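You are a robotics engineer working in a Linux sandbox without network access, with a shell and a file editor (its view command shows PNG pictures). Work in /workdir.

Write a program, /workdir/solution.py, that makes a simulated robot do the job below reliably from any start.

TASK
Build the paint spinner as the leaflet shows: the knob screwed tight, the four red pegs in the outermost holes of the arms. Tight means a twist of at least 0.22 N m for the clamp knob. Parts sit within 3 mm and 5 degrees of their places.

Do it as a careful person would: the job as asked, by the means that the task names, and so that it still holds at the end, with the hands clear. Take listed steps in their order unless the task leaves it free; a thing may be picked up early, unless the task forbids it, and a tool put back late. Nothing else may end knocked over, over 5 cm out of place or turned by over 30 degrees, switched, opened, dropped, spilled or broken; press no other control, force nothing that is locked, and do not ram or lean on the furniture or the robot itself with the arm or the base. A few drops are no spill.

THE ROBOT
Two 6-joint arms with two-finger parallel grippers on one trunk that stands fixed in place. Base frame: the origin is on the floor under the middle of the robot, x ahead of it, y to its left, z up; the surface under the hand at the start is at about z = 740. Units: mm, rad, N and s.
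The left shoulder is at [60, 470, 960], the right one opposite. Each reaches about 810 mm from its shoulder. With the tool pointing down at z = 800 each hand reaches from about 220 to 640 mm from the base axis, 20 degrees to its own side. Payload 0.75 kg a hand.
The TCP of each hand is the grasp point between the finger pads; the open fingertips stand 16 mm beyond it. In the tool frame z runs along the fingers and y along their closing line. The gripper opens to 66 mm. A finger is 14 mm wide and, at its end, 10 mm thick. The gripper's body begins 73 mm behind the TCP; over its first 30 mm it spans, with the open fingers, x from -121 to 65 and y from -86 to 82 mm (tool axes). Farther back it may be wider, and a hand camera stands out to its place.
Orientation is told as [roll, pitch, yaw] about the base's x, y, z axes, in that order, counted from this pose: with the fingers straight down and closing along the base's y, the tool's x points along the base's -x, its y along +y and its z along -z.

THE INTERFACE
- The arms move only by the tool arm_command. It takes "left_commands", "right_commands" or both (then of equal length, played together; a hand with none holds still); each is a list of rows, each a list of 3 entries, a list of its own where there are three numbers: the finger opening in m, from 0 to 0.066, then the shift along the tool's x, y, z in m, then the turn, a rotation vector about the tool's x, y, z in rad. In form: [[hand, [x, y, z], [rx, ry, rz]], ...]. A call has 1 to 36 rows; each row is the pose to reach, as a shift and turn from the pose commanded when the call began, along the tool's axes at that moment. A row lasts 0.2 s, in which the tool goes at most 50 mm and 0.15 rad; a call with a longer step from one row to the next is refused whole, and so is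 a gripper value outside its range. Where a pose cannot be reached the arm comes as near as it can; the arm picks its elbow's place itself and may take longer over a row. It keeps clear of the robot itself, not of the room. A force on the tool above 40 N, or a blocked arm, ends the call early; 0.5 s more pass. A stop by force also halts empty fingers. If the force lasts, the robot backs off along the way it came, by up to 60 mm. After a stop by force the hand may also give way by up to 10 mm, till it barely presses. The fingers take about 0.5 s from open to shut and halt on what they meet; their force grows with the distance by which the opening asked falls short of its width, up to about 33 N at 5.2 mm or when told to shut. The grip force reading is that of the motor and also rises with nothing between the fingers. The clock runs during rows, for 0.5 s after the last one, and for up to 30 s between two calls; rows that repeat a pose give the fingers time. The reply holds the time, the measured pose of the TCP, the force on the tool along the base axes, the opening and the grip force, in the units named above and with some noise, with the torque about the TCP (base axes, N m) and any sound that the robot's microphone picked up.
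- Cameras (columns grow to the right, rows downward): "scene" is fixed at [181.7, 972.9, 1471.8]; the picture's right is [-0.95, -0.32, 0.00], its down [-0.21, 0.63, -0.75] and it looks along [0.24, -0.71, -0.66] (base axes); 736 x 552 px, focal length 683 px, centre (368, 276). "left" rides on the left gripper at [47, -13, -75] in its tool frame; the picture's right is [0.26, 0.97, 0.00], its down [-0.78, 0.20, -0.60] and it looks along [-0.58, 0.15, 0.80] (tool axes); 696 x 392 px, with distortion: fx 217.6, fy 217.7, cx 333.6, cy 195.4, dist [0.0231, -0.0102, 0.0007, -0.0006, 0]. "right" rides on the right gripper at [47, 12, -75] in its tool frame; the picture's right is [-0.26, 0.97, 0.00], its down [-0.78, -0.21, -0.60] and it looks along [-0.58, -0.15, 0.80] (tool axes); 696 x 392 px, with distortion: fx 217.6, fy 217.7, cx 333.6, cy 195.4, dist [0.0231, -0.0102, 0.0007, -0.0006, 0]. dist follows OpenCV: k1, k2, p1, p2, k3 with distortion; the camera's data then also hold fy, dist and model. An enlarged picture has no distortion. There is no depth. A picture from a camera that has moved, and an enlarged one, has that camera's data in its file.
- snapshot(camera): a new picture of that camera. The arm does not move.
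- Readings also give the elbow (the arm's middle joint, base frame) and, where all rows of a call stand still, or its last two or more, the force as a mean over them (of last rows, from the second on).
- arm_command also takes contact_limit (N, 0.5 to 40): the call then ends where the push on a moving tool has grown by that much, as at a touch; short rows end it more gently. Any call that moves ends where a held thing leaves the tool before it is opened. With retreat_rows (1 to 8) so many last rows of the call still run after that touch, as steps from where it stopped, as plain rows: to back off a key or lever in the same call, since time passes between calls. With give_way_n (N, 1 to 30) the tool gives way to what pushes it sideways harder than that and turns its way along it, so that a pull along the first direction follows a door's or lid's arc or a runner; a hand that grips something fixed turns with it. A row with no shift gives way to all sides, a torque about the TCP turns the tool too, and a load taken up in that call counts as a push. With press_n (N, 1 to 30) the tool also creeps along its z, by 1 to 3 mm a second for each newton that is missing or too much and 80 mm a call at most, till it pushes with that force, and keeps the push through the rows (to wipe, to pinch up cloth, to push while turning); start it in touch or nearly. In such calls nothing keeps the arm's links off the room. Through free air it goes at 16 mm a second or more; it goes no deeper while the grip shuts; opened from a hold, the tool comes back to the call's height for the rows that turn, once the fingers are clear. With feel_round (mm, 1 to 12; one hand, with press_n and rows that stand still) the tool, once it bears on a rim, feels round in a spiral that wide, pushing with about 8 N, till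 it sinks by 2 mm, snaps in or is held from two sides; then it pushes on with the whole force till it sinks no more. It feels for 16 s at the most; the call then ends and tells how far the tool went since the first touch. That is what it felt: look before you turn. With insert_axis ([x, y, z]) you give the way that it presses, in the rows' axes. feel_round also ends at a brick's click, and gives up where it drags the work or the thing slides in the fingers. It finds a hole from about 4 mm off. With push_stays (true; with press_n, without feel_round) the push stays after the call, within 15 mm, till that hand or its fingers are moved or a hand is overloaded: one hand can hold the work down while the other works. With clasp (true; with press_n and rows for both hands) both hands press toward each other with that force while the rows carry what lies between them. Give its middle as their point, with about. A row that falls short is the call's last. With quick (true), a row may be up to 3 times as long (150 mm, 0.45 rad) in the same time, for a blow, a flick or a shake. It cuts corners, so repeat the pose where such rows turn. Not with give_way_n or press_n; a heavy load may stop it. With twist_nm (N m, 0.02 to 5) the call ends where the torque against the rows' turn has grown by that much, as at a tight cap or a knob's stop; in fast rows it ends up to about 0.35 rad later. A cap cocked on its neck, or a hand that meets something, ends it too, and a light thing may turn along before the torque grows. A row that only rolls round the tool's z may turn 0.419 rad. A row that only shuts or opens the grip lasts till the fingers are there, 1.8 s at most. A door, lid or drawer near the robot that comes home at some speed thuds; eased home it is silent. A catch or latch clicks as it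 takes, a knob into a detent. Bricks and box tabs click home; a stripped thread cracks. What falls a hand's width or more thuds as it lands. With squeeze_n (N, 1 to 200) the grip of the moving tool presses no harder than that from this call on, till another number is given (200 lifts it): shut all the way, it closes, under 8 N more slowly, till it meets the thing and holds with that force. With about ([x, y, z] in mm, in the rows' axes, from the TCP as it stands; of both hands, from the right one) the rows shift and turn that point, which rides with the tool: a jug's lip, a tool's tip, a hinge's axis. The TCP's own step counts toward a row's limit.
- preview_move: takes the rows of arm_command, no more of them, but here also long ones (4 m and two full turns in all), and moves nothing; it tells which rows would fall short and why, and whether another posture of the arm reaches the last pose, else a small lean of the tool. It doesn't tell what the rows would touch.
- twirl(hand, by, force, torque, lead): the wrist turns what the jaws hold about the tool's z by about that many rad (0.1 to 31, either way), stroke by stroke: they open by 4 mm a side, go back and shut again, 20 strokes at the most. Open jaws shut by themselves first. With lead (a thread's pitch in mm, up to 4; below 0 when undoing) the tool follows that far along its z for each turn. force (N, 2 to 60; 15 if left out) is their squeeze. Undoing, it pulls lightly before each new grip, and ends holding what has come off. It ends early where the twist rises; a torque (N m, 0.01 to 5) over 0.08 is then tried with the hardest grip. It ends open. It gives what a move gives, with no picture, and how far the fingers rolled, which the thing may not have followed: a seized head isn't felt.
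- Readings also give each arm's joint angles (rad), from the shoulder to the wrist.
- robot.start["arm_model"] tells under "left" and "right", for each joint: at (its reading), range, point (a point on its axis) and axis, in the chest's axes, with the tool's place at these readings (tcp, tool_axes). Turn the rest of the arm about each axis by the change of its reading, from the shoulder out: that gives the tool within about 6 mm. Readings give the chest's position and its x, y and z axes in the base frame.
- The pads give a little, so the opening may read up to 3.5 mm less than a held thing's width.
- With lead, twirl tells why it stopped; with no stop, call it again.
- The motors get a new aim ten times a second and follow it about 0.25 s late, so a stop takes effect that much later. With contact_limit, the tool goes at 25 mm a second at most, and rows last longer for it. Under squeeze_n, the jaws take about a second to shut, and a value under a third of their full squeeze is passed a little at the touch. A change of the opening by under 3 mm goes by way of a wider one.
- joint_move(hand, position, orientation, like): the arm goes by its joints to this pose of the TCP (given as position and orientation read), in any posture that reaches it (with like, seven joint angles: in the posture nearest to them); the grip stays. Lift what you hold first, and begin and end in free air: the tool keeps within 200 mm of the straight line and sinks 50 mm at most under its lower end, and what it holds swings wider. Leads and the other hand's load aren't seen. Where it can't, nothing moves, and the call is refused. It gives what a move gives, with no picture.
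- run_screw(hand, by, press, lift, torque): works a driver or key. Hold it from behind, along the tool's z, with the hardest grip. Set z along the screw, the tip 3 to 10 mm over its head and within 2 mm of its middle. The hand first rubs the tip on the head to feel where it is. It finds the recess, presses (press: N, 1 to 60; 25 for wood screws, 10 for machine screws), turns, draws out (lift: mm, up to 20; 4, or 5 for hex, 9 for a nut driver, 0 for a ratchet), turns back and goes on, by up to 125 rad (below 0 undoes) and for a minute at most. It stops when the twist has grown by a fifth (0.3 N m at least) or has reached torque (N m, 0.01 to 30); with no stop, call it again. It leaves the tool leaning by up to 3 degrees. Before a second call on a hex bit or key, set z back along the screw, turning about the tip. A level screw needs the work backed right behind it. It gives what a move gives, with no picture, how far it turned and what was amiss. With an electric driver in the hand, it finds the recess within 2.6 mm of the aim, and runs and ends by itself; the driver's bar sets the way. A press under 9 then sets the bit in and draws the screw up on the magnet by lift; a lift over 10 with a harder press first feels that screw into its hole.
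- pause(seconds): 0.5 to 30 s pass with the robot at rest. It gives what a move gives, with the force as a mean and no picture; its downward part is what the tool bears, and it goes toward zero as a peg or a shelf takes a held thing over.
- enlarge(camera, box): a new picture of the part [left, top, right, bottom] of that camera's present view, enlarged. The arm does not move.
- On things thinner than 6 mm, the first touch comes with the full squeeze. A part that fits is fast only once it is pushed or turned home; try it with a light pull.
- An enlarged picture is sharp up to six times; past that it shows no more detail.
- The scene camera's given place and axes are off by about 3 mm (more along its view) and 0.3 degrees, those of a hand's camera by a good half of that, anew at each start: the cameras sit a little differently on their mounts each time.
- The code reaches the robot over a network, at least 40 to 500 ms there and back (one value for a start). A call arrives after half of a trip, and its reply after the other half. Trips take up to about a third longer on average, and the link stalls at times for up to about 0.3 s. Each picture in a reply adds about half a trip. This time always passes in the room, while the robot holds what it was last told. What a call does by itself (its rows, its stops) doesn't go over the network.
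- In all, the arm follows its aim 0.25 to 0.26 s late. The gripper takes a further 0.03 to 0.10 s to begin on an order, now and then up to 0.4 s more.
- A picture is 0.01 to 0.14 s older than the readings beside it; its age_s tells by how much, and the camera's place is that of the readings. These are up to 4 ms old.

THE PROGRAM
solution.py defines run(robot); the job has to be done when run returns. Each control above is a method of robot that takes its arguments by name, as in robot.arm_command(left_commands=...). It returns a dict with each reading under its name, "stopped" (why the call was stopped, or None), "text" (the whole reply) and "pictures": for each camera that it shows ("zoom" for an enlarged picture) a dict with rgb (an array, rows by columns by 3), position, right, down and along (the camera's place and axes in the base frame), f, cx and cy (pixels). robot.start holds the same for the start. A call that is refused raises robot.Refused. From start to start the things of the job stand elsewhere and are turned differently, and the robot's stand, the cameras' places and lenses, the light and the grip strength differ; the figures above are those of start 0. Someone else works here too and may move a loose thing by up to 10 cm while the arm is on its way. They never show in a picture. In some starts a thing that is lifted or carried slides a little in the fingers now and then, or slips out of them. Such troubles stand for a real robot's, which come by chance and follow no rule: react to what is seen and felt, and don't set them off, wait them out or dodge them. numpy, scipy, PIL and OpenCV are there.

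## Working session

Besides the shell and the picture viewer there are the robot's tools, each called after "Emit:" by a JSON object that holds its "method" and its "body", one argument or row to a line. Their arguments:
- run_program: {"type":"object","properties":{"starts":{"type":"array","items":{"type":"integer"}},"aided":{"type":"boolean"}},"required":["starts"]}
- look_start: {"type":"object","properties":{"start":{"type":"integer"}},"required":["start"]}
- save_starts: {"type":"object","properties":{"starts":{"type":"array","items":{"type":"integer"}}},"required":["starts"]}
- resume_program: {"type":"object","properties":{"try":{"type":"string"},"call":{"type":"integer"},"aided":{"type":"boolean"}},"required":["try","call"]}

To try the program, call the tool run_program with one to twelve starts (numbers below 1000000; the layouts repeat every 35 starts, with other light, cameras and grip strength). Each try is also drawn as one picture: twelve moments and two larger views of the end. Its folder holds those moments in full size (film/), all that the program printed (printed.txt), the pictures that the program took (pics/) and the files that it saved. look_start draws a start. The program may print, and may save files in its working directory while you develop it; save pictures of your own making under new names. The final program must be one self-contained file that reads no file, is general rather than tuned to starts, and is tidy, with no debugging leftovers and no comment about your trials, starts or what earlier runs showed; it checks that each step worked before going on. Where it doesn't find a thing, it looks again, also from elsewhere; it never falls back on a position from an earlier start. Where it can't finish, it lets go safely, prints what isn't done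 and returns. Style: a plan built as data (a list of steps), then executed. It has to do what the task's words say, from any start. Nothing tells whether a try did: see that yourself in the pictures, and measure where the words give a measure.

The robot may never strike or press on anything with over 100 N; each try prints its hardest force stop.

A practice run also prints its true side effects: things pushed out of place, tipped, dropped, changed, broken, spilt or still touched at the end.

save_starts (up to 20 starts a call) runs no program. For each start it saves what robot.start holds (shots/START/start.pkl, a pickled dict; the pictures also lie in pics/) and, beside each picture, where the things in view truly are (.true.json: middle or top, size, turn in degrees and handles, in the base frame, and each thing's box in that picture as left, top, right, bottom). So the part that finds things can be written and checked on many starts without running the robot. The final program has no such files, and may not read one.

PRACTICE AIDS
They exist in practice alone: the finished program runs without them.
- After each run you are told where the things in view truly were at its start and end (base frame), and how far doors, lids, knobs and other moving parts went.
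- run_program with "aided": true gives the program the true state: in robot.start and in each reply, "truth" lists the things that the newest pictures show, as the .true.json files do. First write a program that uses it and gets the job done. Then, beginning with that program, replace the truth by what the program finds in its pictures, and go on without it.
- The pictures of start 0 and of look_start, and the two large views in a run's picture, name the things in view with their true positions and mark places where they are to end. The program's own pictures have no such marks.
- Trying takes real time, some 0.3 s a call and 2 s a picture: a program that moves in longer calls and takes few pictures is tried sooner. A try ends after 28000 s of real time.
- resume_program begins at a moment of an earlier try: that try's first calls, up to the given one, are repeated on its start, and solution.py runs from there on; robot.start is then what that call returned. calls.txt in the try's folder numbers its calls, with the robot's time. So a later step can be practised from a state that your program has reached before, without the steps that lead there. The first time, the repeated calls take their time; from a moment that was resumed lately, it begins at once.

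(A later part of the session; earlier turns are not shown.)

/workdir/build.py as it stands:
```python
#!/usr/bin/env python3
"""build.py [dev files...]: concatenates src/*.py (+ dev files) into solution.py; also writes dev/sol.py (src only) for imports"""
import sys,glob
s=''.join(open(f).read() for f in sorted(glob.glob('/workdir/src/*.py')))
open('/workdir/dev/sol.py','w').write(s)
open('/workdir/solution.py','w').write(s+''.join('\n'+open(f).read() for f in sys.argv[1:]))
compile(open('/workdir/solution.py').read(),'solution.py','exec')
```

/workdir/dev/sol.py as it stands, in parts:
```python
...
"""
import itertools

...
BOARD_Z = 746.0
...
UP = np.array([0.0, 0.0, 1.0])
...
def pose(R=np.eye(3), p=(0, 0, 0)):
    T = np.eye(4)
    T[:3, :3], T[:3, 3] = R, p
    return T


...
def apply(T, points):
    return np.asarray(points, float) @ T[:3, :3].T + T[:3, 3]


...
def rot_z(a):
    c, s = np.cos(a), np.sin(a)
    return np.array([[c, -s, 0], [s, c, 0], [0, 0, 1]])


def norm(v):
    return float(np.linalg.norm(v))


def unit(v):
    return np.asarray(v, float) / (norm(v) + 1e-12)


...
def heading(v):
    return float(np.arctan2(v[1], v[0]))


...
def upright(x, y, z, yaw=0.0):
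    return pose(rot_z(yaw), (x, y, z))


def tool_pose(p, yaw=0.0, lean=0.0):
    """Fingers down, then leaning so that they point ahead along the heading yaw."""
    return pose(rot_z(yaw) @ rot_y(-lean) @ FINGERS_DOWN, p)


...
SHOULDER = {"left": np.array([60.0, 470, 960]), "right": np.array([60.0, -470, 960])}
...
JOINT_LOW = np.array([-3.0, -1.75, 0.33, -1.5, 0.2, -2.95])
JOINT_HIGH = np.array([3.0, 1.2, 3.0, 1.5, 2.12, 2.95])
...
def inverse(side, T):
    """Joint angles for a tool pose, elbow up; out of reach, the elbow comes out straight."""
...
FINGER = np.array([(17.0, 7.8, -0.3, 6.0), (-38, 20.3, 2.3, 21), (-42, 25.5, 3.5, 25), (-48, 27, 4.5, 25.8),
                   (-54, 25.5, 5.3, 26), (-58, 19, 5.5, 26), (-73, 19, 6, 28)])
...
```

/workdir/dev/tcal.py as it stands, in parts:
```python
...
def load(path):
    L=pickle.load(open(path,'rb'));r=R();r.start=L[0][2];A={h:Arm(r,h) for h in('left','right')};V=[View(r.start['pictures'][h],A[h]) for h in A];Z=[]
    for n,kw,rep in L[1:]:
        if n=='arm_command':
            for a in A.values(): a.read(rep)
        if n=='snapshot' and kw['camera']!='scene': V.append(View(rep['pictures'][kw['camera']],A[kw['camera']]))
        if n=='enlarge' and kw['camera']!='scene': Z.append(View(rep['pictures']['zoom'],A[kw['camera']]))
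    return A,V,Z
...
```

```bash
cd /workdir && for f in rec.py exp_survey.py exp_lib.py cal22.py exp_p2.py exp_p3.py exp_p4.py tcal.py tcal2.py tcol.py tru.py calls.py film.py v0.py; do echo "=== $f"; cat dev/$f; done
```

```text
=== rec.py


# ---- dev recorder; REPLAY=(folder, n) repeats the first n replies of that try (use with resume_program call=n)
import pickle as _pk, traceback as _tb, time as _time, os as _os
REPLAY=None
class Recorder:
    def __init__(s,robot):
        s.r=robot;s.Refused=robot.Refused;s.old=[];s.warned=False;s.start=robot.start
        if REPLAY:
            s.old=_pk.load(open(f'/workdir/runs/{REPLAY[0]}/log.pkl','rb'))[:REPLAY[1]+1];s.start=s.old[0][2]
        s.log=[('start',{},s.start)];s.n=0;s.truth=s.start.get('truth')
    def __getattr__(s,name):
        def call(**kw):
            if s.n+1<len(s.old):
                n,k,r=s.old[s.n+1]
                if (n!=name or sorted(k)!=sorted(kw)) and not s.warned: s.warned=True;print('REPLAY MISMATCH at',s.n+1,n,name)
                if s.n+2==len(s.old): print('======== live from',s.n+2)
                for key in kw:
                    if key.endswith('_commands') and key in k: kw[key][:]=k[key]
                kw=k
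            else: r=getattr(s.r,name)(**kw)
            s.n+=1;s.log.append((name,kw,r))
            if r.get('truth'): s.truth=r['truth']
            return r
        return call
    def save(s): _pk.dump(s.log,open('log.pkl','wb'))
=== exp_survey.py
SURVEY={'left':[(300,560,1000,0,.15),(420,520,1000,0,.5),(400,250,980,-.2,.5),(280,250,1000,.5,.1),(300,60,960,-.9,.1),(430,90,960,-.5,.45),(400,200,940,-1.7,0)],
'right':[(290,-350,1000,0,.15),(430,-330,1000,-.2,.5),(480,-250,950,-1.0,.1),(290,-170,1000,-.3,.15),(430,-90,960,.4,.5),(300,-60,960,.9,.1),(420,-220,940,1.7,0)]}
def run(robot):
    robot=Recorder(robot)
    try:
        A={h:Arm(robot,h) for h in('left','right')}
        for a in A.values(): a.move(tool_pose((260,a.sign*520,1030)))
        robot.snapshot(camera='scene')
        for h,a in A.items():
            for k,(x,y,z,yaw,lean) in enumerate(SURVEY[h]):
                a.move(tool_pose((x,y,z),yaw,lean));robot.snapshot(camera=h)
                if k in(3,4): robot.enlarge(camera=h,box=[235,100,435,213])
            a.move(tool_pose((260,a.sign*520,1030)))
    finally: robot.save()
=== exp_lib.py
np.set_printoptions(precision=1,suppress=True,linewidth=200)
SHIFT={'left':np.array([-2.6,-2.5,0]),'right':np.array([-4.5,-2.9,0])}
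def setup(robot,run=None,n=0):
    A={}
    now=robot.start
    if run: robot.log=_pk.load(open(f'/workdir/runs/{run}/log.pkl','rb'))[:n+1];robot.start=robot.log[0][2]
    for h in('left','right'):
        a=Arm(robot,h);a.offsets,a.flex,a.mount,_=[np.array(x) for x in CAL[h]];A[h]=a
        for nm,k,r in robot.log[1:]:
            if h+'_position' in r: a.read(r)
            if h+'_commands' in k:
                w=k[h+'_commands'][-1];a.command=a.command@pose(rot(w[2]),1000*np.array(w[1]));a.opening=w[0]*1000
                if r['stopped']: a.take_up()
            if nm=='joint_move' and k['hand']==h: a.command=read_pose({h+'_position':k['position'],h+'_orientation':k['orientation']},h)
            if nm=='twirl' and k['hand']==h: a.take_up();a.opening=a.width
        if run and h+'_position' in now: a.read(now)
    return A
def say(a): print('    >',[l for l in a.reply['text'].split('\n') if not l.startswith(('left','right','chest','time'))],'F',a.force,'M',a.reply[a.side+'_moment'],'w',a.width)
def zoom(a,p,size):
    cam=a.T@a.mount;l=apply(inv(cam),p);u=l[:2]/l[2]*217.6+[333.6,195.4];h=min(190,max(33,size/l[2]*217.6));w=h*1.775
    u=np.clip(u,[w,h],[696-w,392-h]);return a.robot.enlarge(camera=a.side,box=[int(u[0]-w),int(u[1]-h),int(u[0]+w),int(u[1]+h)])
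def find(r,name,near):
    c=[t for t in r['truth'] if name in t['name']]
    if not c: print('no truth',name);return None
    t=min(c,key=lambda t:norm(np.array(t['centre'][:2])-near[:2]));return t
def show(t): return (t['name'],t['centre'],t['yaw'],t['tilt'],t['foot_top_z']) if t else None
def tell(a,*names):
    r=a.robot.snapshot(camera='scene');print('   TRUTH',[show(t) for t in r['truth'] if any(n in t['name'] for n in names)])
def gpose(p,yaw,lean=0,x=2.5,tip=0.):
    T=tool_pose(p,yaw,lean);return T@pose(p=(-x,0,-16+tip))
def pick(a,G,op,size=30,zup=900,look=True):
    p=apply(G,(2.5,0,16));a.move(shifted(G,UP*(zup-G[2,3])));a.fingers(op)
    a.move(shifted(G,UP*45))
    if look: zoom(a,p+UP*10,size)
    a.settle(shifted(G,UP*12),tries=2);a.settle(G);print('pick err',a.T[:3,3]-G[:3,3],'w',a.fingers(0));a.move(shifted(G,UP*20),6);a.move(shifted(G,UP*(zup-G[2,3])),15);say(a)
def servo(a,name,G,xy,size=30,n=3,yaw=None):
    for k in range(n):
        a.settle(G);t=find(zoom(a,apply(a.T,(2.5,0,16)),size),name,xy);e=np.array(xy[:2])-t['centre'][:2];print('  servo',show(t),'e',e,'tool',a.T[:3,3]-G[:3,3])
        dy=0 if yaw is None else wrap(np.radians(yaw-t['yaw']),np.pi)
        if norm(e)>15 or a.stopped: raise Trouble('off')
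        if norm(e)<.6 and abs(dy)<.02: return a.T,t
        c=np.array(t['centre']);G=shifted(pose(rot_z(dy),c)@pose(p=-c)@a.T,np.r_[e,G[2,3]-a.T[2,3]])
    a.settle(G);return G,t
def descend(a,G,depth,over=4,step=3):
    for d in np.r_[np.arange(step,depth,step),depth,depth+over]:
        a.move(shifted(G,-UP*d),3,free=a.force[2]<4);print('   d %.1f'%d,a.T[:3,3]-G[:3,3]+UP*d,a.force,a.stopped or '',[l for l in a.reply['text'].split('\n') if 'sound' in l or 'hear' in l])
        if a.stopped or a.T[2,3]-G[2,3]+d>7: break
def leave(a,op,name,size=35):
    p=apply(a.T,(2.5,0,16));a.move(a.T,3,free=False);a.fingers(op);say(a);G=a.T;a.move(shifted(G,UP*50),10);print('  left',show(find(zoom(a,p,size),name,p)));a.move(shifted(G,UP*(920-G[2,3])))
=== cal22.py
CAL= {'left': [[0.0005547896939036071, 0.0006667886714282097, -0.0019254222462367263, -0.015054492174939593, 0.012636367273152909, 0.039543175327537865], [0.0, -0.01161366763337291, 0.005883864130123485, -0.01953011918405054, -0.0030204456305123703, 0.0], [[0.25482939955782424, -0.775961593755584, -0.577014369090834, 48.51498890434904], [0.9669860223047554, 0.20442776232853158, 0.1521424419962324, -13.782022957398578], [-9.893546461430322e-05, -0.5967351967209944, 0.8024382189340998, -78.2747266319565], [0.0, 0.0, 0.0, 1.0]], [[0.25524766381733316, -0.7767637781603902, -0.5757487846741757, 46.57642093037177], [0.9668754692334071, 0.20547593588451066, 0.15143139293773872, -12.17238153950153], [0.0006760994548873668, -0.5953298856183696, 0.8034810950975427, -75.30650795896486], [0.0, 0.0, 0.0, 1.0]]], 'right': [[0.014428609102290234, 0.002717770289296367, 0.0009167882267194257, -0.05964436191675335, 0.018788818329809102, -0.021940711230217968], [0.0, -0.004765717055792377, -0.0020712467058185075, 0.0008180335679692034, 0.0023401995944665227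, 0.0], [[-0.2556731864235544, -0.7757127658914424, -0.576975672430888, 48.0491973056607], [0.9667628534028498, -0.20570186937753848, -0.15184309735699944, 13.2053445313738], [-0.0008983453720740626, -0.5966208559609983, 0.802522739371265, -76.41264253520067], [0.0, 0.0, 0.0, 1.0]], [[-0.25576512844605404, -0.7763414604111377, -0.5760886528284307, 47.57309145035822], [0.9667385744783864, -0.2048667411633544, -0.15312134724004256, 13.228272300640228], [0.0008530454103082013, -0.5960902240532125, 0.802917005114302, -74.6969462682107], [0.0, 0.0, 0.0, 1.0]]]}
=== exp_p2.py
def run(robot):
    robot=Recorder(robot)
    try:
        A=setup(robot,'014_start22',136);L,R=A['left'],A['right'];S=SHIFT['left'];SR=SHIFT['right']
        G=gpose(S+(418,199,758),-.6);G,t=servo(L,'hub',shifted(G,UP*68),(418,199),45,n=4);descend(L,G,t['foot_top_z'][0]-786,3,3);leave(L,66,'hub',45)
        for yaw in(-.6,.6): L.move(gpose(S+(418,199,850),yaw));zoom(L,np.array([418,199,818.]),40)
        G=gpose(S+(418,199,798),-.6,x=0);L.settle(shifted(G,UP*15),tries=2);L.settle(G);print(L.fingers(0));tell(L,'hub');say(L)
        L.send([[0,[0,0,0],[0,0,.1*k]] for k in range(1,9)],twist_nm=.1);say(L);tell(L,'hub','bowl','foot')
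        L.fingers(66);L.move(gpose(S+(418,199,900),-.6));tell(L,'hub');L.move(tool_pose((300,450,1000)))
        # blue arm to where the left hand reaches
        R.move(tool_pose((400,-300,950)));u=np.array([np.cos(np.radians(-16)),np.sin(np.radians(-16)),0])
        G=gpose(SR+(470,-222,745)+35*u,np.radians(-16));pick(R,G,45,110)
        G=gpose(SR+(345,-5,747.5),np.radians(90));R.move(shifted(G,UP*135),15);R.settle(shifted(G,UP*10));zoom(R,apply(R.T,(0,0,16)),60);descend(R,shifted(G,UP*10),10,2,5);leave(R,45,'blue',110)
        R.move(tool_pose((260,-520,1030)));tell(L,'blue','hub')
    finally: robot.save()
=== exp_p3.py
def run(robot):
    robot=Recorder(robot)
    try:
        A=setup(robot,'017_start22',248);L,R=A['left'],A['right'];S=SHIFT['left'];SR=SHIFT['right'];C=np.array([418,198.5,0])
        d=lambda a:np.array([np.cos(np.radians(a)),np.sin(np.radians(a)),0])
        tell(L,'hub','blue');hy=[t for t in robot.truth if 'hub' in t['name']][0]['yaw']
        L.move(tool_pose((300,450,1000)));a=R;a.move(tool_pose((350,-250,950),1.5));G=gpose(SR+(442.5,-44,748.5),np.radians(87),.15)
        a.move(shifted(G,UP*130));a.fingers(40);a.move(shifted(G,UP*45));zoom(a,np.array([444,-16,756.]),50);a.settle(shifted(G,UP*12),tries=2);a.settle(G);print(a.fingers(0));a.move(shifted(G,UP*6),4);a.move(shifted(G,(0,-40,6)),6);a.move(shifted(G,(0,-40,40)),10);say(a)
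        G=gpose(SR+(346,-70,748.5),np.radians(90),.15);a.move(shifted(G,UP*40),15);a.settle(shifted(G,UP*8));descend(a,shifted(G,UP*8),8,2,4);leave(a,40,'orange',60)
        G=gpose(SR+(271,-100,750),1.2,x=0);pick(R,G,55,30)
        G=gpose(SR+(280,0,750),1.2,x=0);R.move(shifted(G,UP*135),15);R.settle(shifted(G,UP*8));zoom(R,apply(R.T,(0,0,10)),30);descend(R,shifted(G,UP*8),8,2,4);leave(R,55,'knob',30);R.move(tool_pose((300,-400,1000)))
        L.move(tool_pose((350,200,930),-1.57));G=gpose(S+(346,-42+28,748),-1.57);pick(L,G,40,60,zup=880)
        G=gpose(S+C+(0,0,748)-28*d(hy-90),np.radians(hy-90));L.move(shifted(G,UP*125),15);G,t=servo(L,'orange',shifted(G,UP*99),C,45,yaw=hy-90,n=4);descend(L,G,t['foot_top_z'][0]-816,2,3);leave(L,36,'orange',60)
        tell(L,'hub','blue','orange');L.move(gpose(S+C+(0,0,880),-.6));zoom(L,C+UP*825,40);robot.snapshot(camera='left')
        G=gpose(S+(280,0,750),-2.0,x=0);pick(L,G,55,30)
        G=gpose(S+C+(0,0,750),-.6,x=0);L.move(shifted(G,UP*140),15);G,t=servo(L,'knob',shifted(G,UP*98),C,30,n=4);descend(L,G,t['foot_top_z'][0]-832,2,2);tell(L,'knob','hub')
    finally: robot.save()
=== exp_p4.py
def run(robot):
    robot=Recorder(robot)
    try:
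        A=setup(robot,'019_start22',377);L,R=A['left'],A['right'];S=SHIFT['left'];SR=SHIFT['right'];C=np.array([418,198.5,0])
        L.move(shifted(L.T,-UP*1),3,free=False);say(L);tell(L,'knob','hub')
        for by in(1.5,4,6):
            L.read(robot.twirl(hand='left',by=by,force=15,torque=.3,lead=1.25));say(L);print(L.reply['time_s'],L.T[:3,3],L.q*57.3);tell(L,'knob','hub')
    finally: robot.save()
=== tcal.py
import sys;sys.path.insert(0,'dev')
from sol import *
import pickle,time
np.set_printoptions(precision=2,suppress=True,linewidth=200)
class R:pass
def load(path):
    L=pickle.load(open(path,'rb'));r=R();r.start=L[0][2];A={h:Arm(r,h) for h in('left','right')};V=[View(r.start['pictures'][h],A[h]) for h in A];Z=[]
    for n,kw,rep in L[1:]:
        if n=='arm_command':
            for a in A.values(): a.read(rep)
        if n=='snapshot' and kw['camera']!='scene': V.append(View(rep['pictures'][kw['camera']],A[kw['camera']]))
        if n=='enlarge' and kw['camera']!='scene': Z.append(View(rep['pictures']['zoom'],A[kw['camera']]))
    return A,V,Z
OFF={0:[[-.08,-.09,.21,0,-.87,2.28],[-1.27,-.68,.76,4.26,-1.12,-1.91]],4:[[2.07,-.19,-.17,-5.88,.89,-.38],[.15,.58,-.23,-.43,-.89,3.9]],6:[[-.42,-.04,-.31,1.12,.73,-.46],[-.26,-.05,-.08,.23,.45,2.37]]}
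if __name__=='__main__':
  for s in (0,4,6):
    A,V,Z=load(f'runs/010_start{s}/log.pkl');t=time.time();M=matches(V,.15);print(len(M),time.time()-t)
    for a,o in zip(A.values(),OFF[s]): a.offsets=np.radians(o)
    for v in V:v.place()
    T=np.array([v.T for v in V]);i,j=M[:,0].astype(int),M[:,1].astype(int)
    g,P=ray_gap(T[i,:3,3],np.einsum('nab,nb->na',T[i,:3,:3],M[:,2:5]),T[j,:3,3],np.einsum('nab,nb->na',T[j,:3,:3],M[:,5:8]))
    ok=abs(g)<.01;print(ok.mean(),np.median(abs(g)));C=np.zeros((len(V),len(V)),int);np.add.at(C,(i[ok],j[ok]),1)
    print((C+C.T).sum(0),np.histogram(P[ok,2],[0,700,730,737,743,749,755,765,800,1100,3000])[0])
    if s==0:
        im=[]
        for v in V[2:4]+V[9:11]:
            x=v.rgb[...,::-1].copy();c,_=cv2.findContours(v.fingers,cv2.RETR_LIST,cv2.CHAIN_APPROX_NONE);cv2.drawContours(x,c,-1,(0,255,0));im.append(x)
        cv2.imwrite('tmp/a.png',np.vstack([np.hstack(im[:2]),np.hstack(im[2:])]))
=== tcal2.py
import sys;sys.path.insert(0,'dev')
from tcal import *
import v0,cal1,sol,os
def check(s,V):
    objs=cal1.truth(s);out={}
    for v in V:
        cam=v0.Cam(dict(rgb=v.rgb,f=v.focal[0],fy=v.focal[1],cx=v.centre[0],cy=v.centre[1],dist=v.dist,right=v.T[:3,0],down=v.T[:3,1],along=v.T[:3,2],position=v.eye))
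        M=v0.model(cam,cam.T,objs,~v.clear(4));W=np.vstack([apply(T,m[0]) for m,(sh,T) in zip(M,objs) if sh is not v0.SH['spinner board']])
        if len(W)<60: continue
        Tc,q=cal1.fitcam(cam,cam.T,objs,~v.clear(4),(5,4,3,2,2));W=W[np.linalg.norm(W-v.eye,axis=1)<400]
        if len(W)<60 or q<.6: continue
        D=v.T@inv(Tc);out.setdefault(v.arm.side,[]).append((apply(D,W)-W).mean(0))
    for h,o in out.items(): print('   ',h,len(o),'mean',np.mean(o,0),'sd',np.std(o,0))
if __name__=='__main__':
  for s in map(int,sys.argv[1:]):
    A,V,Z=load(f'runs/010_start{s}/log.pkl')
    f=f'tmp/match{s}.pkl'
    if not os.path.exists(f): pickle.dump(matches(V,.15),open(f,'wb'))
    sol.matches=lambda *a:pickle.load(open(f,'rb'))
    t=time.time();ok=calibrate(list(A.values()),V);print(s,ok,'%.1f s'%(time.time()-t))
    for a in A.values(): print('   ',np.degrees(a.offsets),a.mount[:3,3]-a.given_mount[:3,3],np.degrees(a.flex[1:5]))
    if s in OFF: print(OFF[s])
    check(s,V)
    pickle.dump({h:(a.offsets,a.flex,a.mount) for h,a in A.items()},open(f'tmp/calib{s}.pkl','wb'))
=== tcol.py
import sys;sys.path.insert(0,'dev')
from tcal import *
from tru import things
def loadcal(s):
    A,V,Z=load(f'runs/010_start{s}/log.pkl');c=pickle.load(open(f'tmp/calib{s}.pkl','rb'))
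    for h,a in A.items(): a.offsets,a.flex,a.mount=c[h]
    for v in V+Z:v.place()
    return A,V,Z
if __name__=='__main__':
  rng=np.random.default_rng(0)
  PT={'board':np.c_[rng.uniform(-400,400,400),rng.uniform(-160,160,400),np.full(400,6)],'blue':[(x,0,12) for x in(-75,-40,-30,30,40,75)],'peg':[(0,0,22),(0,0,26)],'knob':[(0,0,16),(4,0,16),(0,4,16)],'foot':[(45,0,20),(0,45,20),(-45,0,20),(0,-45,20)],'holder':[(x,0,14) for x in(-50,0,50)],'hub':[(12,0,30),(0,12,30),(-12,0,30),(0,-12,30)],'bowl':[(50,0,3),(0,50,3),(-50,0,3),(0,-50,3)]}
  PT['orange']=PT['blue']
  for s in (0,1,2,4,6,14,17,22):
    A,V,Z=loadcal(s)
    for h in A:
        C={};ex=[]
        for v in V:
            if v.arm.side!=h: continue
            for t in things(s):
                if t['name'] in PT:
                    W=apply(upright(*t['centre'][:2],t['foot_top_z'][0],np.radians(t['yaw'])),PT[t['name']]);W=W[v.shows(W,4)&(np.linalg.norm(W-v.eye,axis=1)<450)]
                    if len(W):
                        c=sample(v.rgb,v.project(W)[None])[0];C.setdefault(t['name'],[]).extend(c)
                        if t['name']=='board': ex.append(int(np.median(c[:,1])))
        b=np.median(C['board'],0)
        print(s,h[0],b.astype(int),min(ex),max(ex),' '.join(k[:3]+str((np.median(C[k],0)/b*[170,140,110]).astype(int)).replace('  ',' ') for k in sorted(C) if k!='board'))
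=== tru.py
import json,numpy as np
SHORT={'spinner foot':'foot','splash bowl':'bowl','ball bearing':'bearing','spinner hub':'hub','blue spinner arm':'blue','orange spinner arm':'orange','carrier peg':'peg','clamp knob':'knob','spinner board':'board','peg holder':'holder','spinner leaflet':'leaflet'}
def things(s):
    T={}
    for c in ('scene','left','right'):
        for t in json.load(open(f'/workdir/shots/{s}/pics/000_{c}.true.json'))['things']:
            if t['name'] in SHORT: T[(SHORT[t['name']],tuple(t['centre']))]=dict(t,name=SHORT[t['name']])
    return list(T.values())
if __name__=='__main__':
  for s in (0,1,2,4,6,14,17,22):
    T=things(s);f=[t for t in T if t['name']=='foot'][0]['centre']
    print(s,' '.join('%s(%d,%d|%d,%d|%d)'%(t['name'],*t['centre'][:2],np.hypot(t['centre'][0]-60,t['centre'][1]-470),np.hypot(t['centre'][0]-60,t['centre'][1]+470),np.hypot(t['centre'][0]-f[0],t['centre'][1]-f[1]))+('y%d'%t['yaw'] if t['name'] in('blue','orange') else '') for t in T if t['name']!='leaflet'))
=== calls.py
import pickle,sys
L=pickle.load(open(f'/workdir/runs/{sys.argv[1]}/log.pkl','rb'));a=int(sys.argv[2]) if len(sys.argv)>2 else 0;b=int(sys.argv[3]) if len(sys.argv)>3 else len(L)
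for i,(n,k,r) in list(enumerate(L))[max(a,1):b]:
    h='left' if 'left_commands' in k or k.get('hand')=='left' else 'right'
    print(i,n[:4],(h[0],r[h+'_position'],r[h+'_opening'],r[h+'_contact_force'],r['stopped'] or '') if h+'_position' in r else k.get('camera'))
=== film.py
import cv2,numpy as np,glob,sys
f=sorted(glob.glob(f'/workdir/runs/{sys.argv[1]}/film/*.png'))[int(sys.argv[2]):int(sys.argv[3])];print([x.split('/')[-1] for x in f])
b=[int(x) for x in sys.argv[4:8]] or [80,20,560,380]
ims=[cv2.resize(cv2.imread(x)[b[1]:b[3],b[0]:b[2]],(440,330)) for x in f]
while len(ims)%3: ims.append(ims[0]*0)
cv2.imwrite('/workdir/tmp/a.png',np.vstack([np.hstack(ims[i:i+3]) for i in range(0,len(ims),3)]))
=== v0.py
import numpy as np, cv2, json, pickle
from scipy.spatial.transform import Rotation as Ro
from scipy.optimize import least_squares
np.set_printoptions(precision=2,suppress=True,linewidth=200)
def pose(R=np.eye(3),p=(0,0,0)):
    T=np.eye(4);T[:3,:3]=R;T[:3,3]=p;return T
def inv(T): return pose(T[:3,:3].T,-T[:3,:3].T@T[:3,3])
def rot(v): return cv2.Rodrigues(np.asarray(v,float))[0]
def rv(R): return Ro.from_matrix(R[:3,:3]).as_rotvec()
def app(T,P): return P@T[:3,:3].T+T[:3,3]
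R0=np.diag([-1.,1,-1])
def Rof(o): return Ro.from_euler('xyz',o).as_matrix()@R0
class Cam:
    def __init__(s,c):
        s.rgb=c['rgb'];s.f=c['f'];s.fy=c.get('fy',c['f']);s.c=np.array([c['cx'],c['cy']]);s.d=np.array(c.get('dist',[0]*5),float)
        R=np.array([c['right'],c['down'],c['along']]).T;u,_,v=np.linalg.svd(R);s.T=pose(u@v,c['position'])
        s.img=cv2.GaussianBlur(s.rgb.astype(np.float32),(0,0),0.7)
    def px(s,X):
        z=np.maximum(X[...,2],1e-3);x=X[...,0]/z;y=X[...,1]/z
        k1,k2,p1,p2,_=s.d;r2=np.minimum(x*x+y*y,4);g=1+k1*r2+k2*r2*r2
        return np.stack([s.f*(x*g+2*p1*x*y+p2*(r2+2*x*x)),s.fy*(y*g+p1*(r2+2*y*y)+2*p2*x*y)],-1)+s.c
def circ(x,y,z,r,step):
    n=max(10,int(6.28*r/step));a=np.arange(n)*2*np.pi/n
    return np.c_[x+r*np.cos(a),y+r*np.sin(a),z+0*a],np.c_[-np.sin(a),np.cos(a),0*a]
def line(a,b,step):
    a=np.array(a,float);b=np.array(b,float);L=np.linalg.norm(b-a);n=max(1,int(L/step));t=(np.arange(n)+.5)/n
    return a+t[:,None]*(b-a),np.tile((b-a)/L,(n,1))
def hit_cyl(P,E,x,y,z0,z1,r):
    D=E-P;o=P[:,:2]-[x,y];a=(D[:,:2]**2).sum(1)+1e-12;b=(o*D[:,:2]).sum(1);c=(o*o).sum(1)-r*r;q=b*b-a*c;sq=np.sqrt(np.maximum(q,0))
    dz=np.where(abs(D[:,2])<1e-9,1e-9,D[:,2]);ta=(z0-P[:,2])/dz;tb=(z1-P[:,2])/dz
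    lo=np.maximum(np.maximum((-b-sq)/a,np.minimum(ta,tb)),0);hi=np.minimum(np.minimum((-b+sq)/a,np.maximum(ta,tb)),1)
    return (q>0)&(hi>lo)
def hit_box(P,E,lo,hi):
    D=E-P;D=np.where(abs(D)<1e-9,1e-9,D);a=(lo-P)/D;b=(hi-P)/D
    return np.minimum(np.maximum(a,b).min(1),1)>np.maximum(np.minimum(a,b).max(1),0)
class Shape:
    def __init__(s,circles=(),sides=(),boxes=(),cyls=(),wall=None):
        s.circles,s.sides,s.boxes,s.cyls,s.wall=circles,sides,boxes,cyls,wall
    def hides(s,P,E,m=-0.25):
        h=np.zeros(len(P),bool)
        for x,y,z0,z1,r in s.cyls: h|=hit_cyl(P,E,x,y,z0-m,z1+m,r+m)
        for lo,hi in s.boxes: h|=hit_box(P,E,np.array(lo)-m,np.array(hi)+m)
        if s.wall:
            ri,ro,z=s.wall;t=(z-P[:,2])/(E[2]-P[:,2]);Q=P+t[:,None]*(E-P);ins=np.hypot(P[:,0],P[:,1])<ri+.1
            h|=np.where(ins,(t>1e-4)&(np.hypot(Q[:,0],Q[:,1])>ri-1),hit_cyl(P,E,0,0,0,z+m,ro+m))
        return h
    def edges(s,E,step):
        L=[circ(*c,step) for c in s.circles]
        for x,y,z0,z1,r0,r1 in s.sides:
            d=E[:2]-[x,y];n=np.linalg.norm(d);k=(r0+(r1-r0)*(E[2]-z0)/(z1-z0))/max(n,1e-6)
            if abs(k)<.95:
                for sg in(-1,1):
                    a=np.arctan2(d[1],d[0])+sg*np.arccos(k);c,si=np.cos(a),np.sin(a)
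                    L.append(line((x+r0*c,y+r0*si,z0),(x+r1*c,y+r1*si,z1),step))
        for lo,hi in s.boxes:
            B=np.array([lo,hi],float)
            for ax in range(3):
                o=[k for k in range(3) if k!=ax]
                for i in(0,1):
                    for j in(0,1):
                        a=B[0].copy();a[o[0]]=B[i,o[0]];a[o[1]]=B[j,o[1]];b=a.copy();b[ax]=B[1,ax];L.append(line(a,b,step))
        P=np.vstack([l[0] for l in L]);Tn=np.vstack([l[1] for l in L]);idx=np.concatenate([[i]*len(l[0]) for i,l in enumerate(L)])
        k=~s.hides(P,E);return P[k],Tn[k],idx[k]
def bar(L,w,h,holes,r): return Shape(circles=[(x,0,h,r) for x in holes],boxes=[((-L,-w,0),(L,w,h))])
SH={'spinner foot':Shape(circles=[(0,0,0,65),(0,0,17,65),(0,0,62,4.5)],sides=[(0,0,35,60,5.8,5.8)],cyls=[(0,0,0,17,65),(0,0,17,34,20),(0,0,34,60,5.8)]),
'splash bowl':Shape(circles=[(0,0,84,125),(0,0,84,122),(0,0,12,21),(0,0,12,25)],wall=(122,125,84)),
'ball bearing':Shape(circles=[(0,0,10,13.4),(0,0,10,9.1),(0,0,10,6.2)],cyls=[(0,0,0,10,16)]),
'blue spinner arm':bar(105,10,12,(-92,-58,58,92),4.5),'orange spinner arm':bar(105,10,12,(-92,-58,0,58,92),4.5),'peg holder':bar(100,18,14,(-75,-25,25,75),4.7),
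'carrier peg':Shape(circles=[(0,0,10.5,8)],sides=[(0,0,10.5,32,8,8),(0,0,32,40,8,3.6)],cyls=[(0,0,10.5,32,8)]),
'clamp knob':Shape(circles=[(0,0,0,17),(0,0,16.5,17)],sides=[(0,0,0,16.5,17,17)],cyls=[(0,0,0,16.5,17)]),
'spinner board':Shape(boxes=[((-450,-180,5.9),(450,180,6))])}
def sample(img,U): return cv2.remap(img,U[...,0].astype(np.float32),U[...,1].astype(np.float32),cv2.INTER_LINEAR,borderMode=cv2.BORDER_REPLICATE)
def profile(cam,u,n,w,st=0.5):
    s=np.arange(-w-1,w+1+st/2,st);t=np.c_[-n[:,1],n[:,0]]
    I=sum(sample(cam.img,u[:,None]+s[None,:,None]*n[:,None]+k*t[:,None]) for k in(-1,0,1))/3
    g=np.linalg.norm(I[:,2:]-I[:,:-2],axis=2)/(2*st);return s[1:-1],g
def search(cam,u,n,w,thr=5):
    s,g=profile(cam,u,n,w)
    pk=(g[:,1:-1]>=g[:,:-2])&(g[:,1:-1]>g[:,2:])&(g[:,1:-1]>thr)
    sc=np.where(pk,np.minimum(g[:,1:-1],30)**.7*np.exp(-.5*(s[1:-1]/(0.6*w))**2),0);j=sc.argmax(1)+1;i=np.arange(len(u))
    a,b,c=g[i,j-1],g[i,j],g[i,j+1];off=s[j]+0.5*.5*(a-c)/np.minimum(a-2*b+c,-1e-6)
    return off,sc.max(1)>0
def model(cam,Tc,objs,mask,pxstep=3):
    out=[]
    for k,(sh,T) in enumerate(objs):
        E=app(inv(T),Tc[:3,3]);P,Tn,idx=sh.edges(E,max(1.0,np.linalg.norm(E)/cam.f*pxstep));W=app(T,P);ok=np.ones(len(P),bool)
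        for j,(s2,T2) in enumerate(objs):
            if j!=k and s2 is not SH['spinner board']: ok&=~s2.hides(app(inv(T2),W),app(inv(T2),Tc[:3,3]),1.0)
        X=app(inv(Tc),W);u=cam.px(X);d=cam.px(app(inv(Tc),W+.1*Tn@T[:3,:3].T))-u;d/=np.linalg.norm(d,axis=1,keepdims=True)+1e-12
        H,Wd=cam.rgb.shape[:2];ok&=(X[:,2]>20)&(u[:,0]>3)&(u[:,0]<Wd-4)&(u[:,1]>3)&(u[:,1]<H-4)
        if mask is not None: ok[ok]&=~mask[u[ok,1].astype(int),u[ok,0].astype(int)]
        out.append((P[ok],u[ok],np.c_[d[ok,1],-d[ok,0]],idx[ok]))
    return out
def draw(cam,M,z=2):
    im=cv2.resize(cam.rgb[...,::-1],None,fx=z,fy=z,interpolation=cv2.INTER_CUBIC)
    for m in M:
        for u in m[1]: cv2.circle(im,(int((u[0]+.5)*z),int((u[1]+.5)*z)),1,(0,255,0),-1)
    return im
```

View /workdir/start0/pics/000_scene.png

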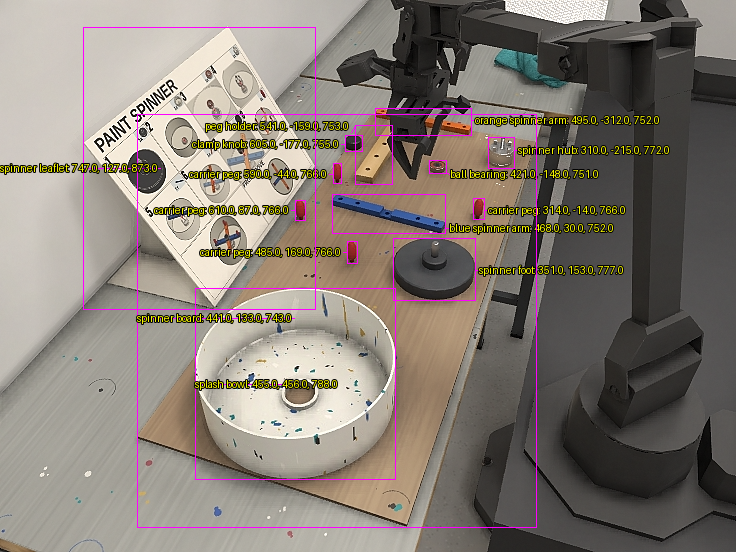

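```bash
cd /workdir && ls -la --time-style=full-iso runs | tail -32 | awk '{print $7,$9}' | cut -c1-8,19- | tr '\n' ' '; echo; cat runs/020_start22/printed.txt | cut -c1-420; ls runs/020_start22; tail -3 runs/019_start22/calls.txt | cut -c1-200
```

```text
  10:08:07 . 08:57:54 .. 08:09:17 001_start0 08:20:36 004_start0 08:26:21 005_start0 08:26:35 005_start4 08:26:38 005_start6 08:39:41 006_start0 08:44:58 007_start0 08:47:57 008_start4 08:53:39 009_start4 08:59:51 010_start0 09:00:25 010_start1 09:00:18 010_start14 08:59:51 010_start17 09:00:06 010_start2 09:00:08 010_start22 09:00:25 010_start4 09:00:28 010_start6 09:14:58 011_start22 09:24:30 012_start22 09:27:24 013_start22 09:33:09 014_start22 09:40:17 015_start22 09:47:12 016_start22 09:54:36 017_start22 09:59:14 018_start22 10:07:47 019_start22 10:17:18 020_start22 
    > [] F [-3.3  2.2 16.3] M [0.01, 0.07, 0.04] w 33.0
   TRUTH [('spinner hub', [418.0, 198.0, 812.0], 23.0, 0, [786.0, 839.0]), ('clamp knob', [419.0, 198.0, 844.0], -155.0, 0, [835.0, 854.0])]
    > ['fingers rolled: 1.501', 'strokes: 2'] F [-0.1  0.1  3.1] M [-0.01, 0.06, 0.04] w 51.3
659.0 [413.2 196.1 846.2] [-37.9  27.5  93.3   1.   59.4  80.1]
   TRUTH [('spinner hub', [418.0, 198.0, 812.0], 22.0, 0, [786.0, 839.0]), ('clamp knob', [418.0, 198.0, 844.0], 120.0, 0, [835.0, 853.0])]
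    > ['fingers rolled: 3.997', 'strokes: 2'] F [ 4.2 -2.8  0.5] M [0.09, 0.08, -0.02] w 66.0
695.7 [409.1 194.2 853.3] [-38.3  26.5  93.3   0.8  60.4 127.3]
   TRUTH [('spinner hub', [418.0, 198.0, 812.0], -63.0, 0, [786.0, 839.0]), ('clamp knob', [418.0, 198.0, 844.0], -108.0, 0, [835.0, 853.0])]
    > ['fingers rolled: 3.735', 'strokes: 5', 'stopped: the arm has no room for the strokes'] F [1.2 0.5 0.7] M [-0.15, -0.04, 0.05] w 33.2
738.4 [418.4 193.5 852.5] [-37.8  27.8  91.3   1.1  61.  167.1]
   TRUTH [('spinner hub', [418.0, 198.0, 812.0], 140.0, 0, [786.0, 839.0]), ('clamp knob', [418.0, 198.0, 843.0], 38.0, 0, [834.0, 853.0])]
calls.txt
film
film.png
log.pkl
pics
printed.txt
solution.py
375 649.3 s arm_command
376 650.7 s arm_command
377 651.1 s snapshot
```

```bash
cd /workdir && cat > dev/zooms.py <<'E'
import pickle,sys
for run in sys.argv[1:]:
    L=pickle.load(open(f'/workdir/runs/{run}/log.pkl','rb'));last=None;out=[]
    for i,(n,k,r) in enumerate(L):
        if n=='arm_command': last=r
        if n=='enlarge' and k['camera']!='scene' and last:
            h=k['camera'];out.append('%d:%s%s w%d'%(i,h[0],[int(x) for x in last[h+'_position']],last[h+'_opening']))
    print(run,len(L),' '.join(out).replace(', ',','))
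E
python3 dev/zooms.py 011_start22 019_start22 014_start22
```

```text
011_start22 57 5:l[361,84,826] w40 22:l[301,296,789] w14 34:l[301,298,829] w39 37:l[405,202,898] w39 39:l[422,198,850] w39
019_start22 378 5:l[361,84,826] w40 22:l[301,296,789] w14 34:l[301,298,829] w39 37:l[405,202,898] w39 39:l[422,198,850] w39 57:l[294,196,861] w3 60:l[294,189,860] w3 71:l[295,187,887] w30 76:l[294,57,809] w55 89:l[420,195,829] w30 95:l[420,194,828] w30 102:l[418,196,829] w30 121:l[418,196,844] w50 126:l[291,-25,821] w65 143:l[418,196,841] w46 158:l[419,196,861] w65 161:l[419,195,867] w65 163:l[421,198,864] w65 179:r[504,-228,809] w44 194:r[340,0,775] w18 201:r[343,2,817] w45 212:l[345,-14,797] w39 229:l[395,186,863] w19 232:l[392,185,862] w19 247:l[393,184,883] w35 255:r[438,-44,803] w39 281:r[345,-67,815] w39 286:r[264,-97,810] w54 299:r[275,2,775] w33 306:r[273,2,812] w54 313:l[345,-17,797] w40 329:l[408,220,862] w19 343:l[407,220,884] w35 347:l[420,195,894] w35 352:l[278,-2,803] w54 366:l[418,197,864] w33 369:l[418,195,863] w33
014_start22 159 5:l[361,84,826] w40 22:l[301,296,789] w14 34:l[301,298,829] w39 37:l[405,202,898] w39 39:l[422,198,850] w39 57:l[294,196,861] w3 60:l[294,189,860] w3 71:l[295,187,887] w30 76:l[294,57,809] w55 89:l[420,195,829] w30 95:l[420,194,828] w30 102:l[418,196,829] w30 121:l[418,196,844] w50 126:l[291,-25,821] w65 143:l[420,195,839] w46 148:l[419,195,841] w46 157:l[423,194,878] w65
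```

```bash
cd /workdir && cat > dev/mont.py <<'E'
import pickle,sys,cv2,numpy as np
L=pickle.load(open(f'/workdir/runs/{sys.argv[1]}/log.pkl','rb'));ims=[]
for i in map(int,sys.argv[2:]):
    p=list(L[i][2]['pictures'].values())[0];im=cv2.resize(p['rgb'][...,::-1],(520,293),interpolation=cv2.INTER_AREA).copy();cv2.putText(im,str(i),(4,16),0,.55,(0,255,255),2);ims.append(im)
while len(ims)%3: ims.append(ims[0]*0)
cv2.imwrite('/workdir/tmp/a.png',np.vstack([np.hstack(ims[i:i+3]) for i in range(0,len(ims),3)]))
E
python3 dev/mont.py 019_start22 5 22 39 76 89 126 143 163 212 229 347 366
```

```text
(no output)
```

View /workdir/tmp/a.png

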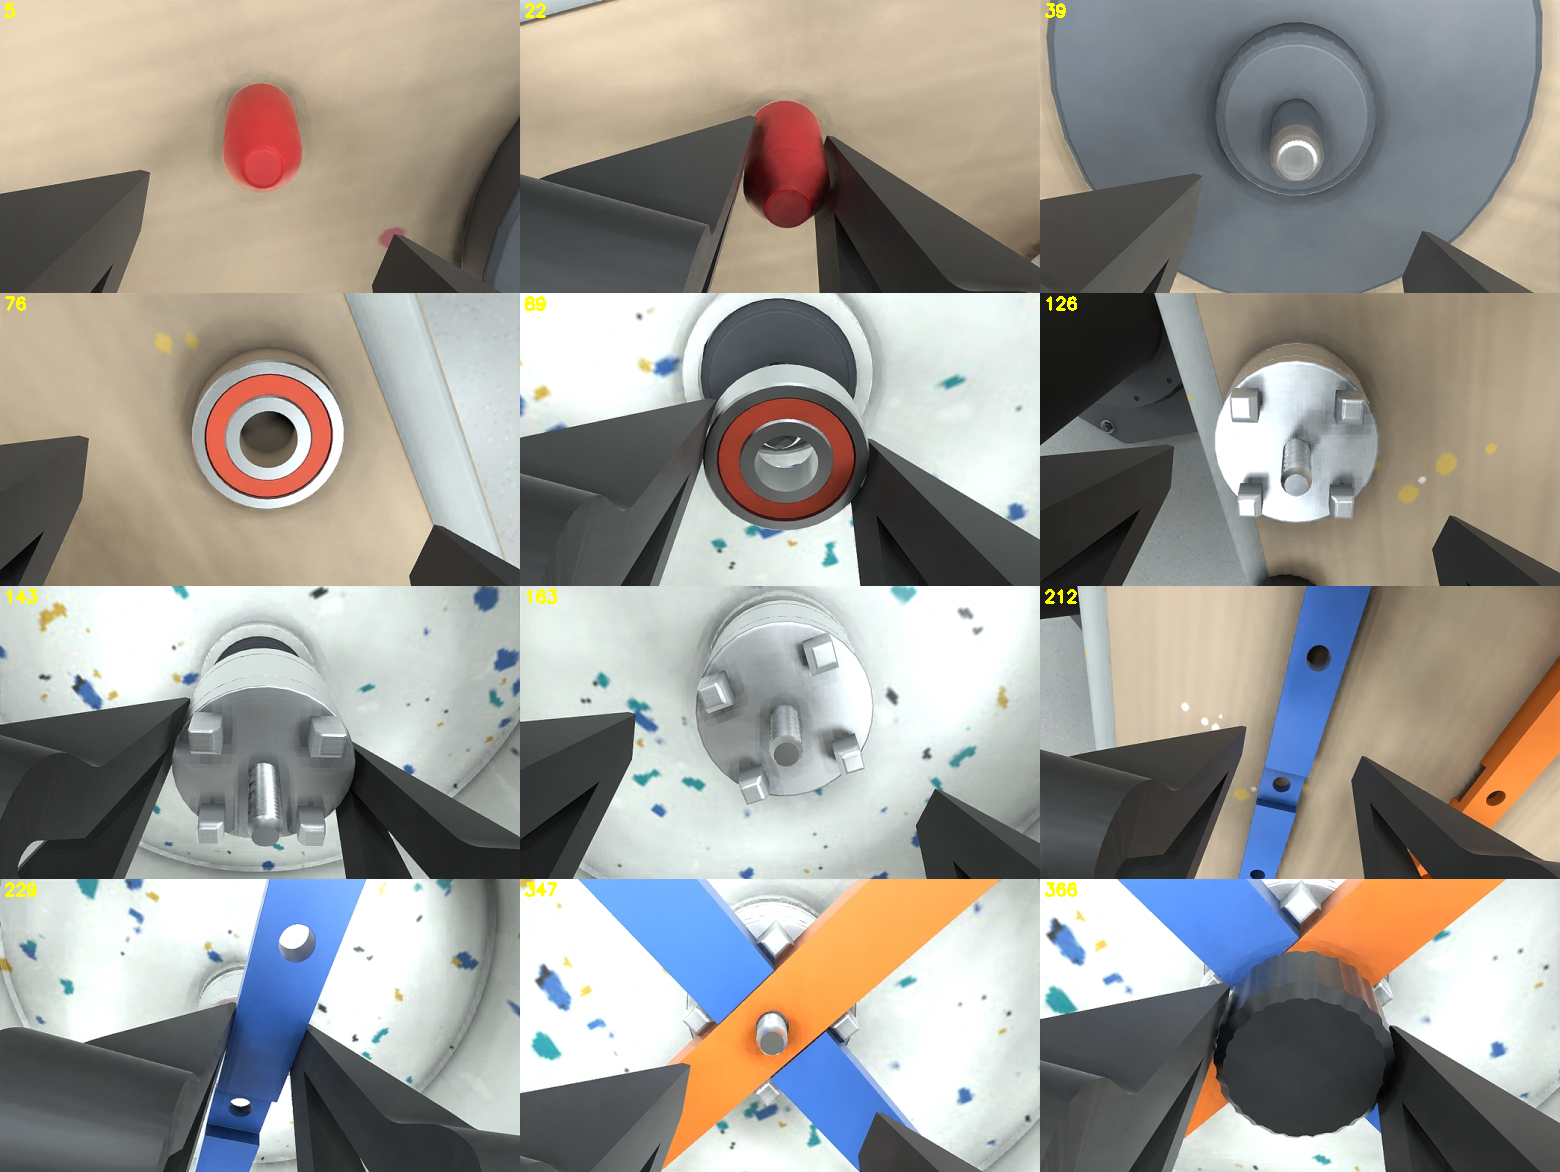

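```bash
cd /workdir && cat > src/e_shapes.py <<'E'


# ---------------------------------------------------------------- shapes

def slab_span(start, step, low, high):
    """The stretch of t in which start + t * step lies between low and high."""
    step = np.where(abs(step) < 1e-9, 1e-9, step)
    a, b = (low - start) / step, (high - start) / step
    return np.minimum(a, b), np.maximum(a, b)


def circle_span(start, step, radius):
    """The stretch of t in which start + t * step lies in a circle round the origin."""
    a, b = (step * step).sum(1) + 1e-12, (start * step).sum(1)
    root = np.sqrt(np.maximum(b * b - a * ((start * start).sum(1) - radius ** 2), 0))
    return (-b - root) / a, (-b + root) / a


def circle(x, y, z, radius, spacing):
    """Points on a level circle, and its direction at each."""
    a = np.linspace(0, 2 * np.pi, max(10, int(2 * np.pi * radius / spacing)), endpoint=False)
    return np.c_[x + radius * np.cos(a), y + radius * np.sin(a), z + 0 * a], np.c_[-np.sin(a), np.cos(a), 0 * a]


def segment(a, b, spacing):
    """Points on a line, and its direction at each."""
    a, b = np.array(a, float), np.array(b, float)
    count = max(1, int(norm(b - a) / spacing))
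    return a + (np.arange(count)[:, None] + 0.5) / count * (b - a), np.tile(unit(b - a), (count, 1))


def steps(low, high, spacing):
    return np.linspace(low, high, int(np.ceil((high - low) / spacing)) + 1)


class Shape:
    """A solid of boxes (low, high) and rounds (z0, z1, radius, bore) about its z, with the edges
    that pictures show of it: rings (x, y, z, radius), flanks of cones (z0, z1, r0, r1) and lines."""

    def __init__(self, boxes=(), rounds=(), rings=(), flanks=(), lines=(), spacing=5.0):
        self.boxes = [np.sort(np.array(box, float), axis=0) for box in boxes]
        self.rounds, self.rings, self.flanks, self.lines = rounds, rings, flanks, lines
        skin = []
        for low, high in self.boxes:
            grid = np.array(list(itertools.product(*(steps(a, b, spacing) for a, b in zip(low, high)))))
            skin.append(grid[(np.isclose(grid, low) | np.isclose(grid, high)).any(1)])
        for z0, z1, radius, _ in rounds:
            skin += [circle(0, 0, z, radius, spacing)[0] for z in steps(z0, z1, spacing)]
        self.skin = np.vstack(skin)
        self.size = np.linalg.norm(self.skin, axis=1).max()

    def distance(self, points):
        """How far each point is from the solid; below zero inside it."""
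        radial = np.hypot(points[:, 0], points[:, 1])
        beyond = [np.maximum(low - points, points - high) for low, high in self.boxes]
        beyond += [np.c_[np.maximum(radial - radius, bore - radial if bore else -np.inf),
                         np.maximum(z0 - points[:, 2], points[:, 2] - z1)] for z0, z1, radius, bore in self.rounds]
        return np.min([np.linalg.norm(np.maximum(d, 0), axis=1) + np.minimum(d.max(1), 0) for d in beyond], axis=0)

    def hides(self, points, eye, margin):
        """Whether the solid, grown by margin, stands between each point and the eye."""
        step, hidden = eye - points, np.zeros(len(points), bool)
        for low, high in self.boxes:
            enter, leave = slab_span(points, step, low - margin, high + margin)
            hidden |= np.minimum(leave.min(1), 1) > np.maximum(enter.max(1), 0)
        for z0, z1, radius, bore in self.rounds:
            a, b = slab_span(points[:, 2], step[:, 2], z0 - margin, z1 + margin)
            c, d = circle_span(points[:, :2], step[:, :2], radius + margin)
            enter, leave = np.maximum(np.maximum(a, c), 0), np.minimum(np.minimum(b, d), 1)
            c, d = circle_span(points[:, :2], step[:, :2], max(bore - margin, 0) if bore else 0)
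            hidden |= (leave > enter) & ((enter < c) | (leave > d))
        return hidden

    def edges(self, eye, spacing):
        """Points on the edges that face the eye, and the edge's direction at each."""
        parts = [circle(*ring, spacing) for ring in self.rings] + [segment(a, b, spacing) for a, b in self.lines]
        for z0, z1, r0, r1 in self.flanks:
            graze = (r0 + (r1 - r0) * (eye[2] - z0) / (z1 - z0)) / max(norm(eye[:2]), 1e-6)
            for sign in (-1, 1) if abs(graze) < 0.95 else ():
                out = rot_z(heading(eye) + sign * np.arccos(graze))[:, 0]
                parts.append(segment(r0 * out + z0 * UP, r1 * out + z1 * UP, spacing))
        points, directions = (np.vstack(part) for part in zip(*parts))
        seen = ~self.hides(points, eye, -0.3)
        return points[seen], directions[seen]


@functools.lru_cache(maxsize=None)
def hand_shape(sign, opening):
    """The hand in its tool axes: rail, camera, motor, rear bracket, wrist, and the fingers in slices."""
    boxes = [((-35, -86, -103), (33, 86, -73)), ((22, -28 * sign, -97), (66, 4 * sign, -71)),
             ((-42, -32, -140), (25, 32, -73)), ((-121, -32, -140), (-40, 32, -96)), ((-40, -40, -235), (40, 40, -140))]
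    cuts = (16, 9, 1, -8, -18, -28, -38, -48, -73)
    for way, (end, root) in itertools.product((-1, 1), zip(cuts, cuts[1:])):
        half, _, outer = (np.interp(-max(root, -48), -FINGER[:, 0], FINGER[:, k]) for k in (1, 2, 3))
        inner = np.interp(-end, -FINGER[:, 0], FINGER[:, 2])
        boxes.append(((-half, way * (opening / 2 + inner), root), (half, way * (opening / 2 + outer), end)))
    return Shape(boxes, spacing=12.0)


def gap(points, obstacles):
    """The least distance from the points to the bench and to the obstacles, pairs of shape and pose."""
    least = points[:, 2].min() - BOARD_Z
    for shape, T in obstacles:
        local = (points - T[:3, 3]) @ T[:3, :3]
        near = local[(local * local).sum(1) < (shape.size + 40) ** 2]
        if len(near):
            least = min(least, shape.distance(near).min())
    return least
E
sed -i 's/^import itertools$/import functools\nimport itertools/' src/a_geometry.py && ./build.py && cat > dev/brk.py <<'E'
import sys;sys.path.insert(0,'dev')
from sol import *
import time
np.set_printoptions(precision=1,suppress=True,linewidth=200)
BOWL=Shape(rounds=[(0,3,125,21),(0,84,125,122),(0,12,25,21)],spacing=20)
def reach(side,T,m=0):
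    q=inverse(side,T);return np.all(q>JOINT_LOW+m) and np.all(q<JOINT_HIGH-m) and q[2]>.6
def search(C,half=.8):
    C=np.array([*C,0.]);bowl=(BOWL,upright(C[0],C[1],768));H=hand_shape(-1,0);out=[]
    az0=heading(SHOULDER['right']-C)
    tw={y:[(hand_shape(1,44),tool_pose(C+UP*z,y+d)) for d in np.linspace(-half,half,5) for z in(848,)] for y in np.arange(-2.8,1.6,.4) if reach('left',tool_pose(C+UP*850,y-half)) and reach('left',tool_pose(C+UP*850,y+half))}
    for daz,r,lean,skew,flip in itertools.product(np.arange(-1.2,1.3,.4),(70,80,90),(.45,.6,.75),(-.7,-.35,0,.35,.7),(0,1)):
        az=az0+daz;tip=C+r*rot_z(az)[:,0]+UP*819
        T=tool_pose(tip,az+np.pi+skew,lean)@pose(rot_z(np.pi*flip))@pose(p=(-2.5,0,-16))
        if not reach('right',T): continue
        P=apply(T,H.skin);g=gap(P,[bowl])
        if g<6: continue
        y=max(tw,key=lambda y:gap(P,tw[y]));out.append((min(g,gap(P,tw[y])-6),g,gap(P,tw[y]),daz,r,lean,skew,flip,y,inverse('right',T)[2]))
    out.sort(reverse=True);return out
if __name__=='__main__':
  for C in((418,199),(380,60)):
    t=time.time();o=search(C);print(C,len(o),time.time()-t);print(np.round(o[:8],2).tolist())
E
python3 dev/brk.py | sed 's/\], /\n/g'
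```

```text
(418, 199) 0 0.32294464111328125
[]
(380, 60) 7 3.5080957412719727
[[-23.98, 6.14, -17.98, -0.8, 70.0, 0.45, 0.0, 0.0, 0.8, 1.26
[-23.98, 6.14, -17.98, -1.2, 70.0, 0.45, 0.0, 0.0, 0.4, 0.75
[-23.98, 6.14, -17.98, -0.4, 70.0, 0.45, 0.0, 0.0, 1.2, 1.52
[-24.43, 6.14, -18.43, 0.0, 70.0, 0.45, 0.0, 0.0, -0.0, 1.61
[-24.43, 6.14, -18.43, 0.8, 70.0, 0.45, 0.0, 0.0, 0.8, 1.26
[-24.43, 6.14, -18.43, 0.4, 70.0, 0.45, 0.0, 0.0, 0.4, 1.52
[-24.43, 6.14, -18.43, 1.2, 70.0, 0.45, 0.0, 0.0, 1.2, 0.75]]
```

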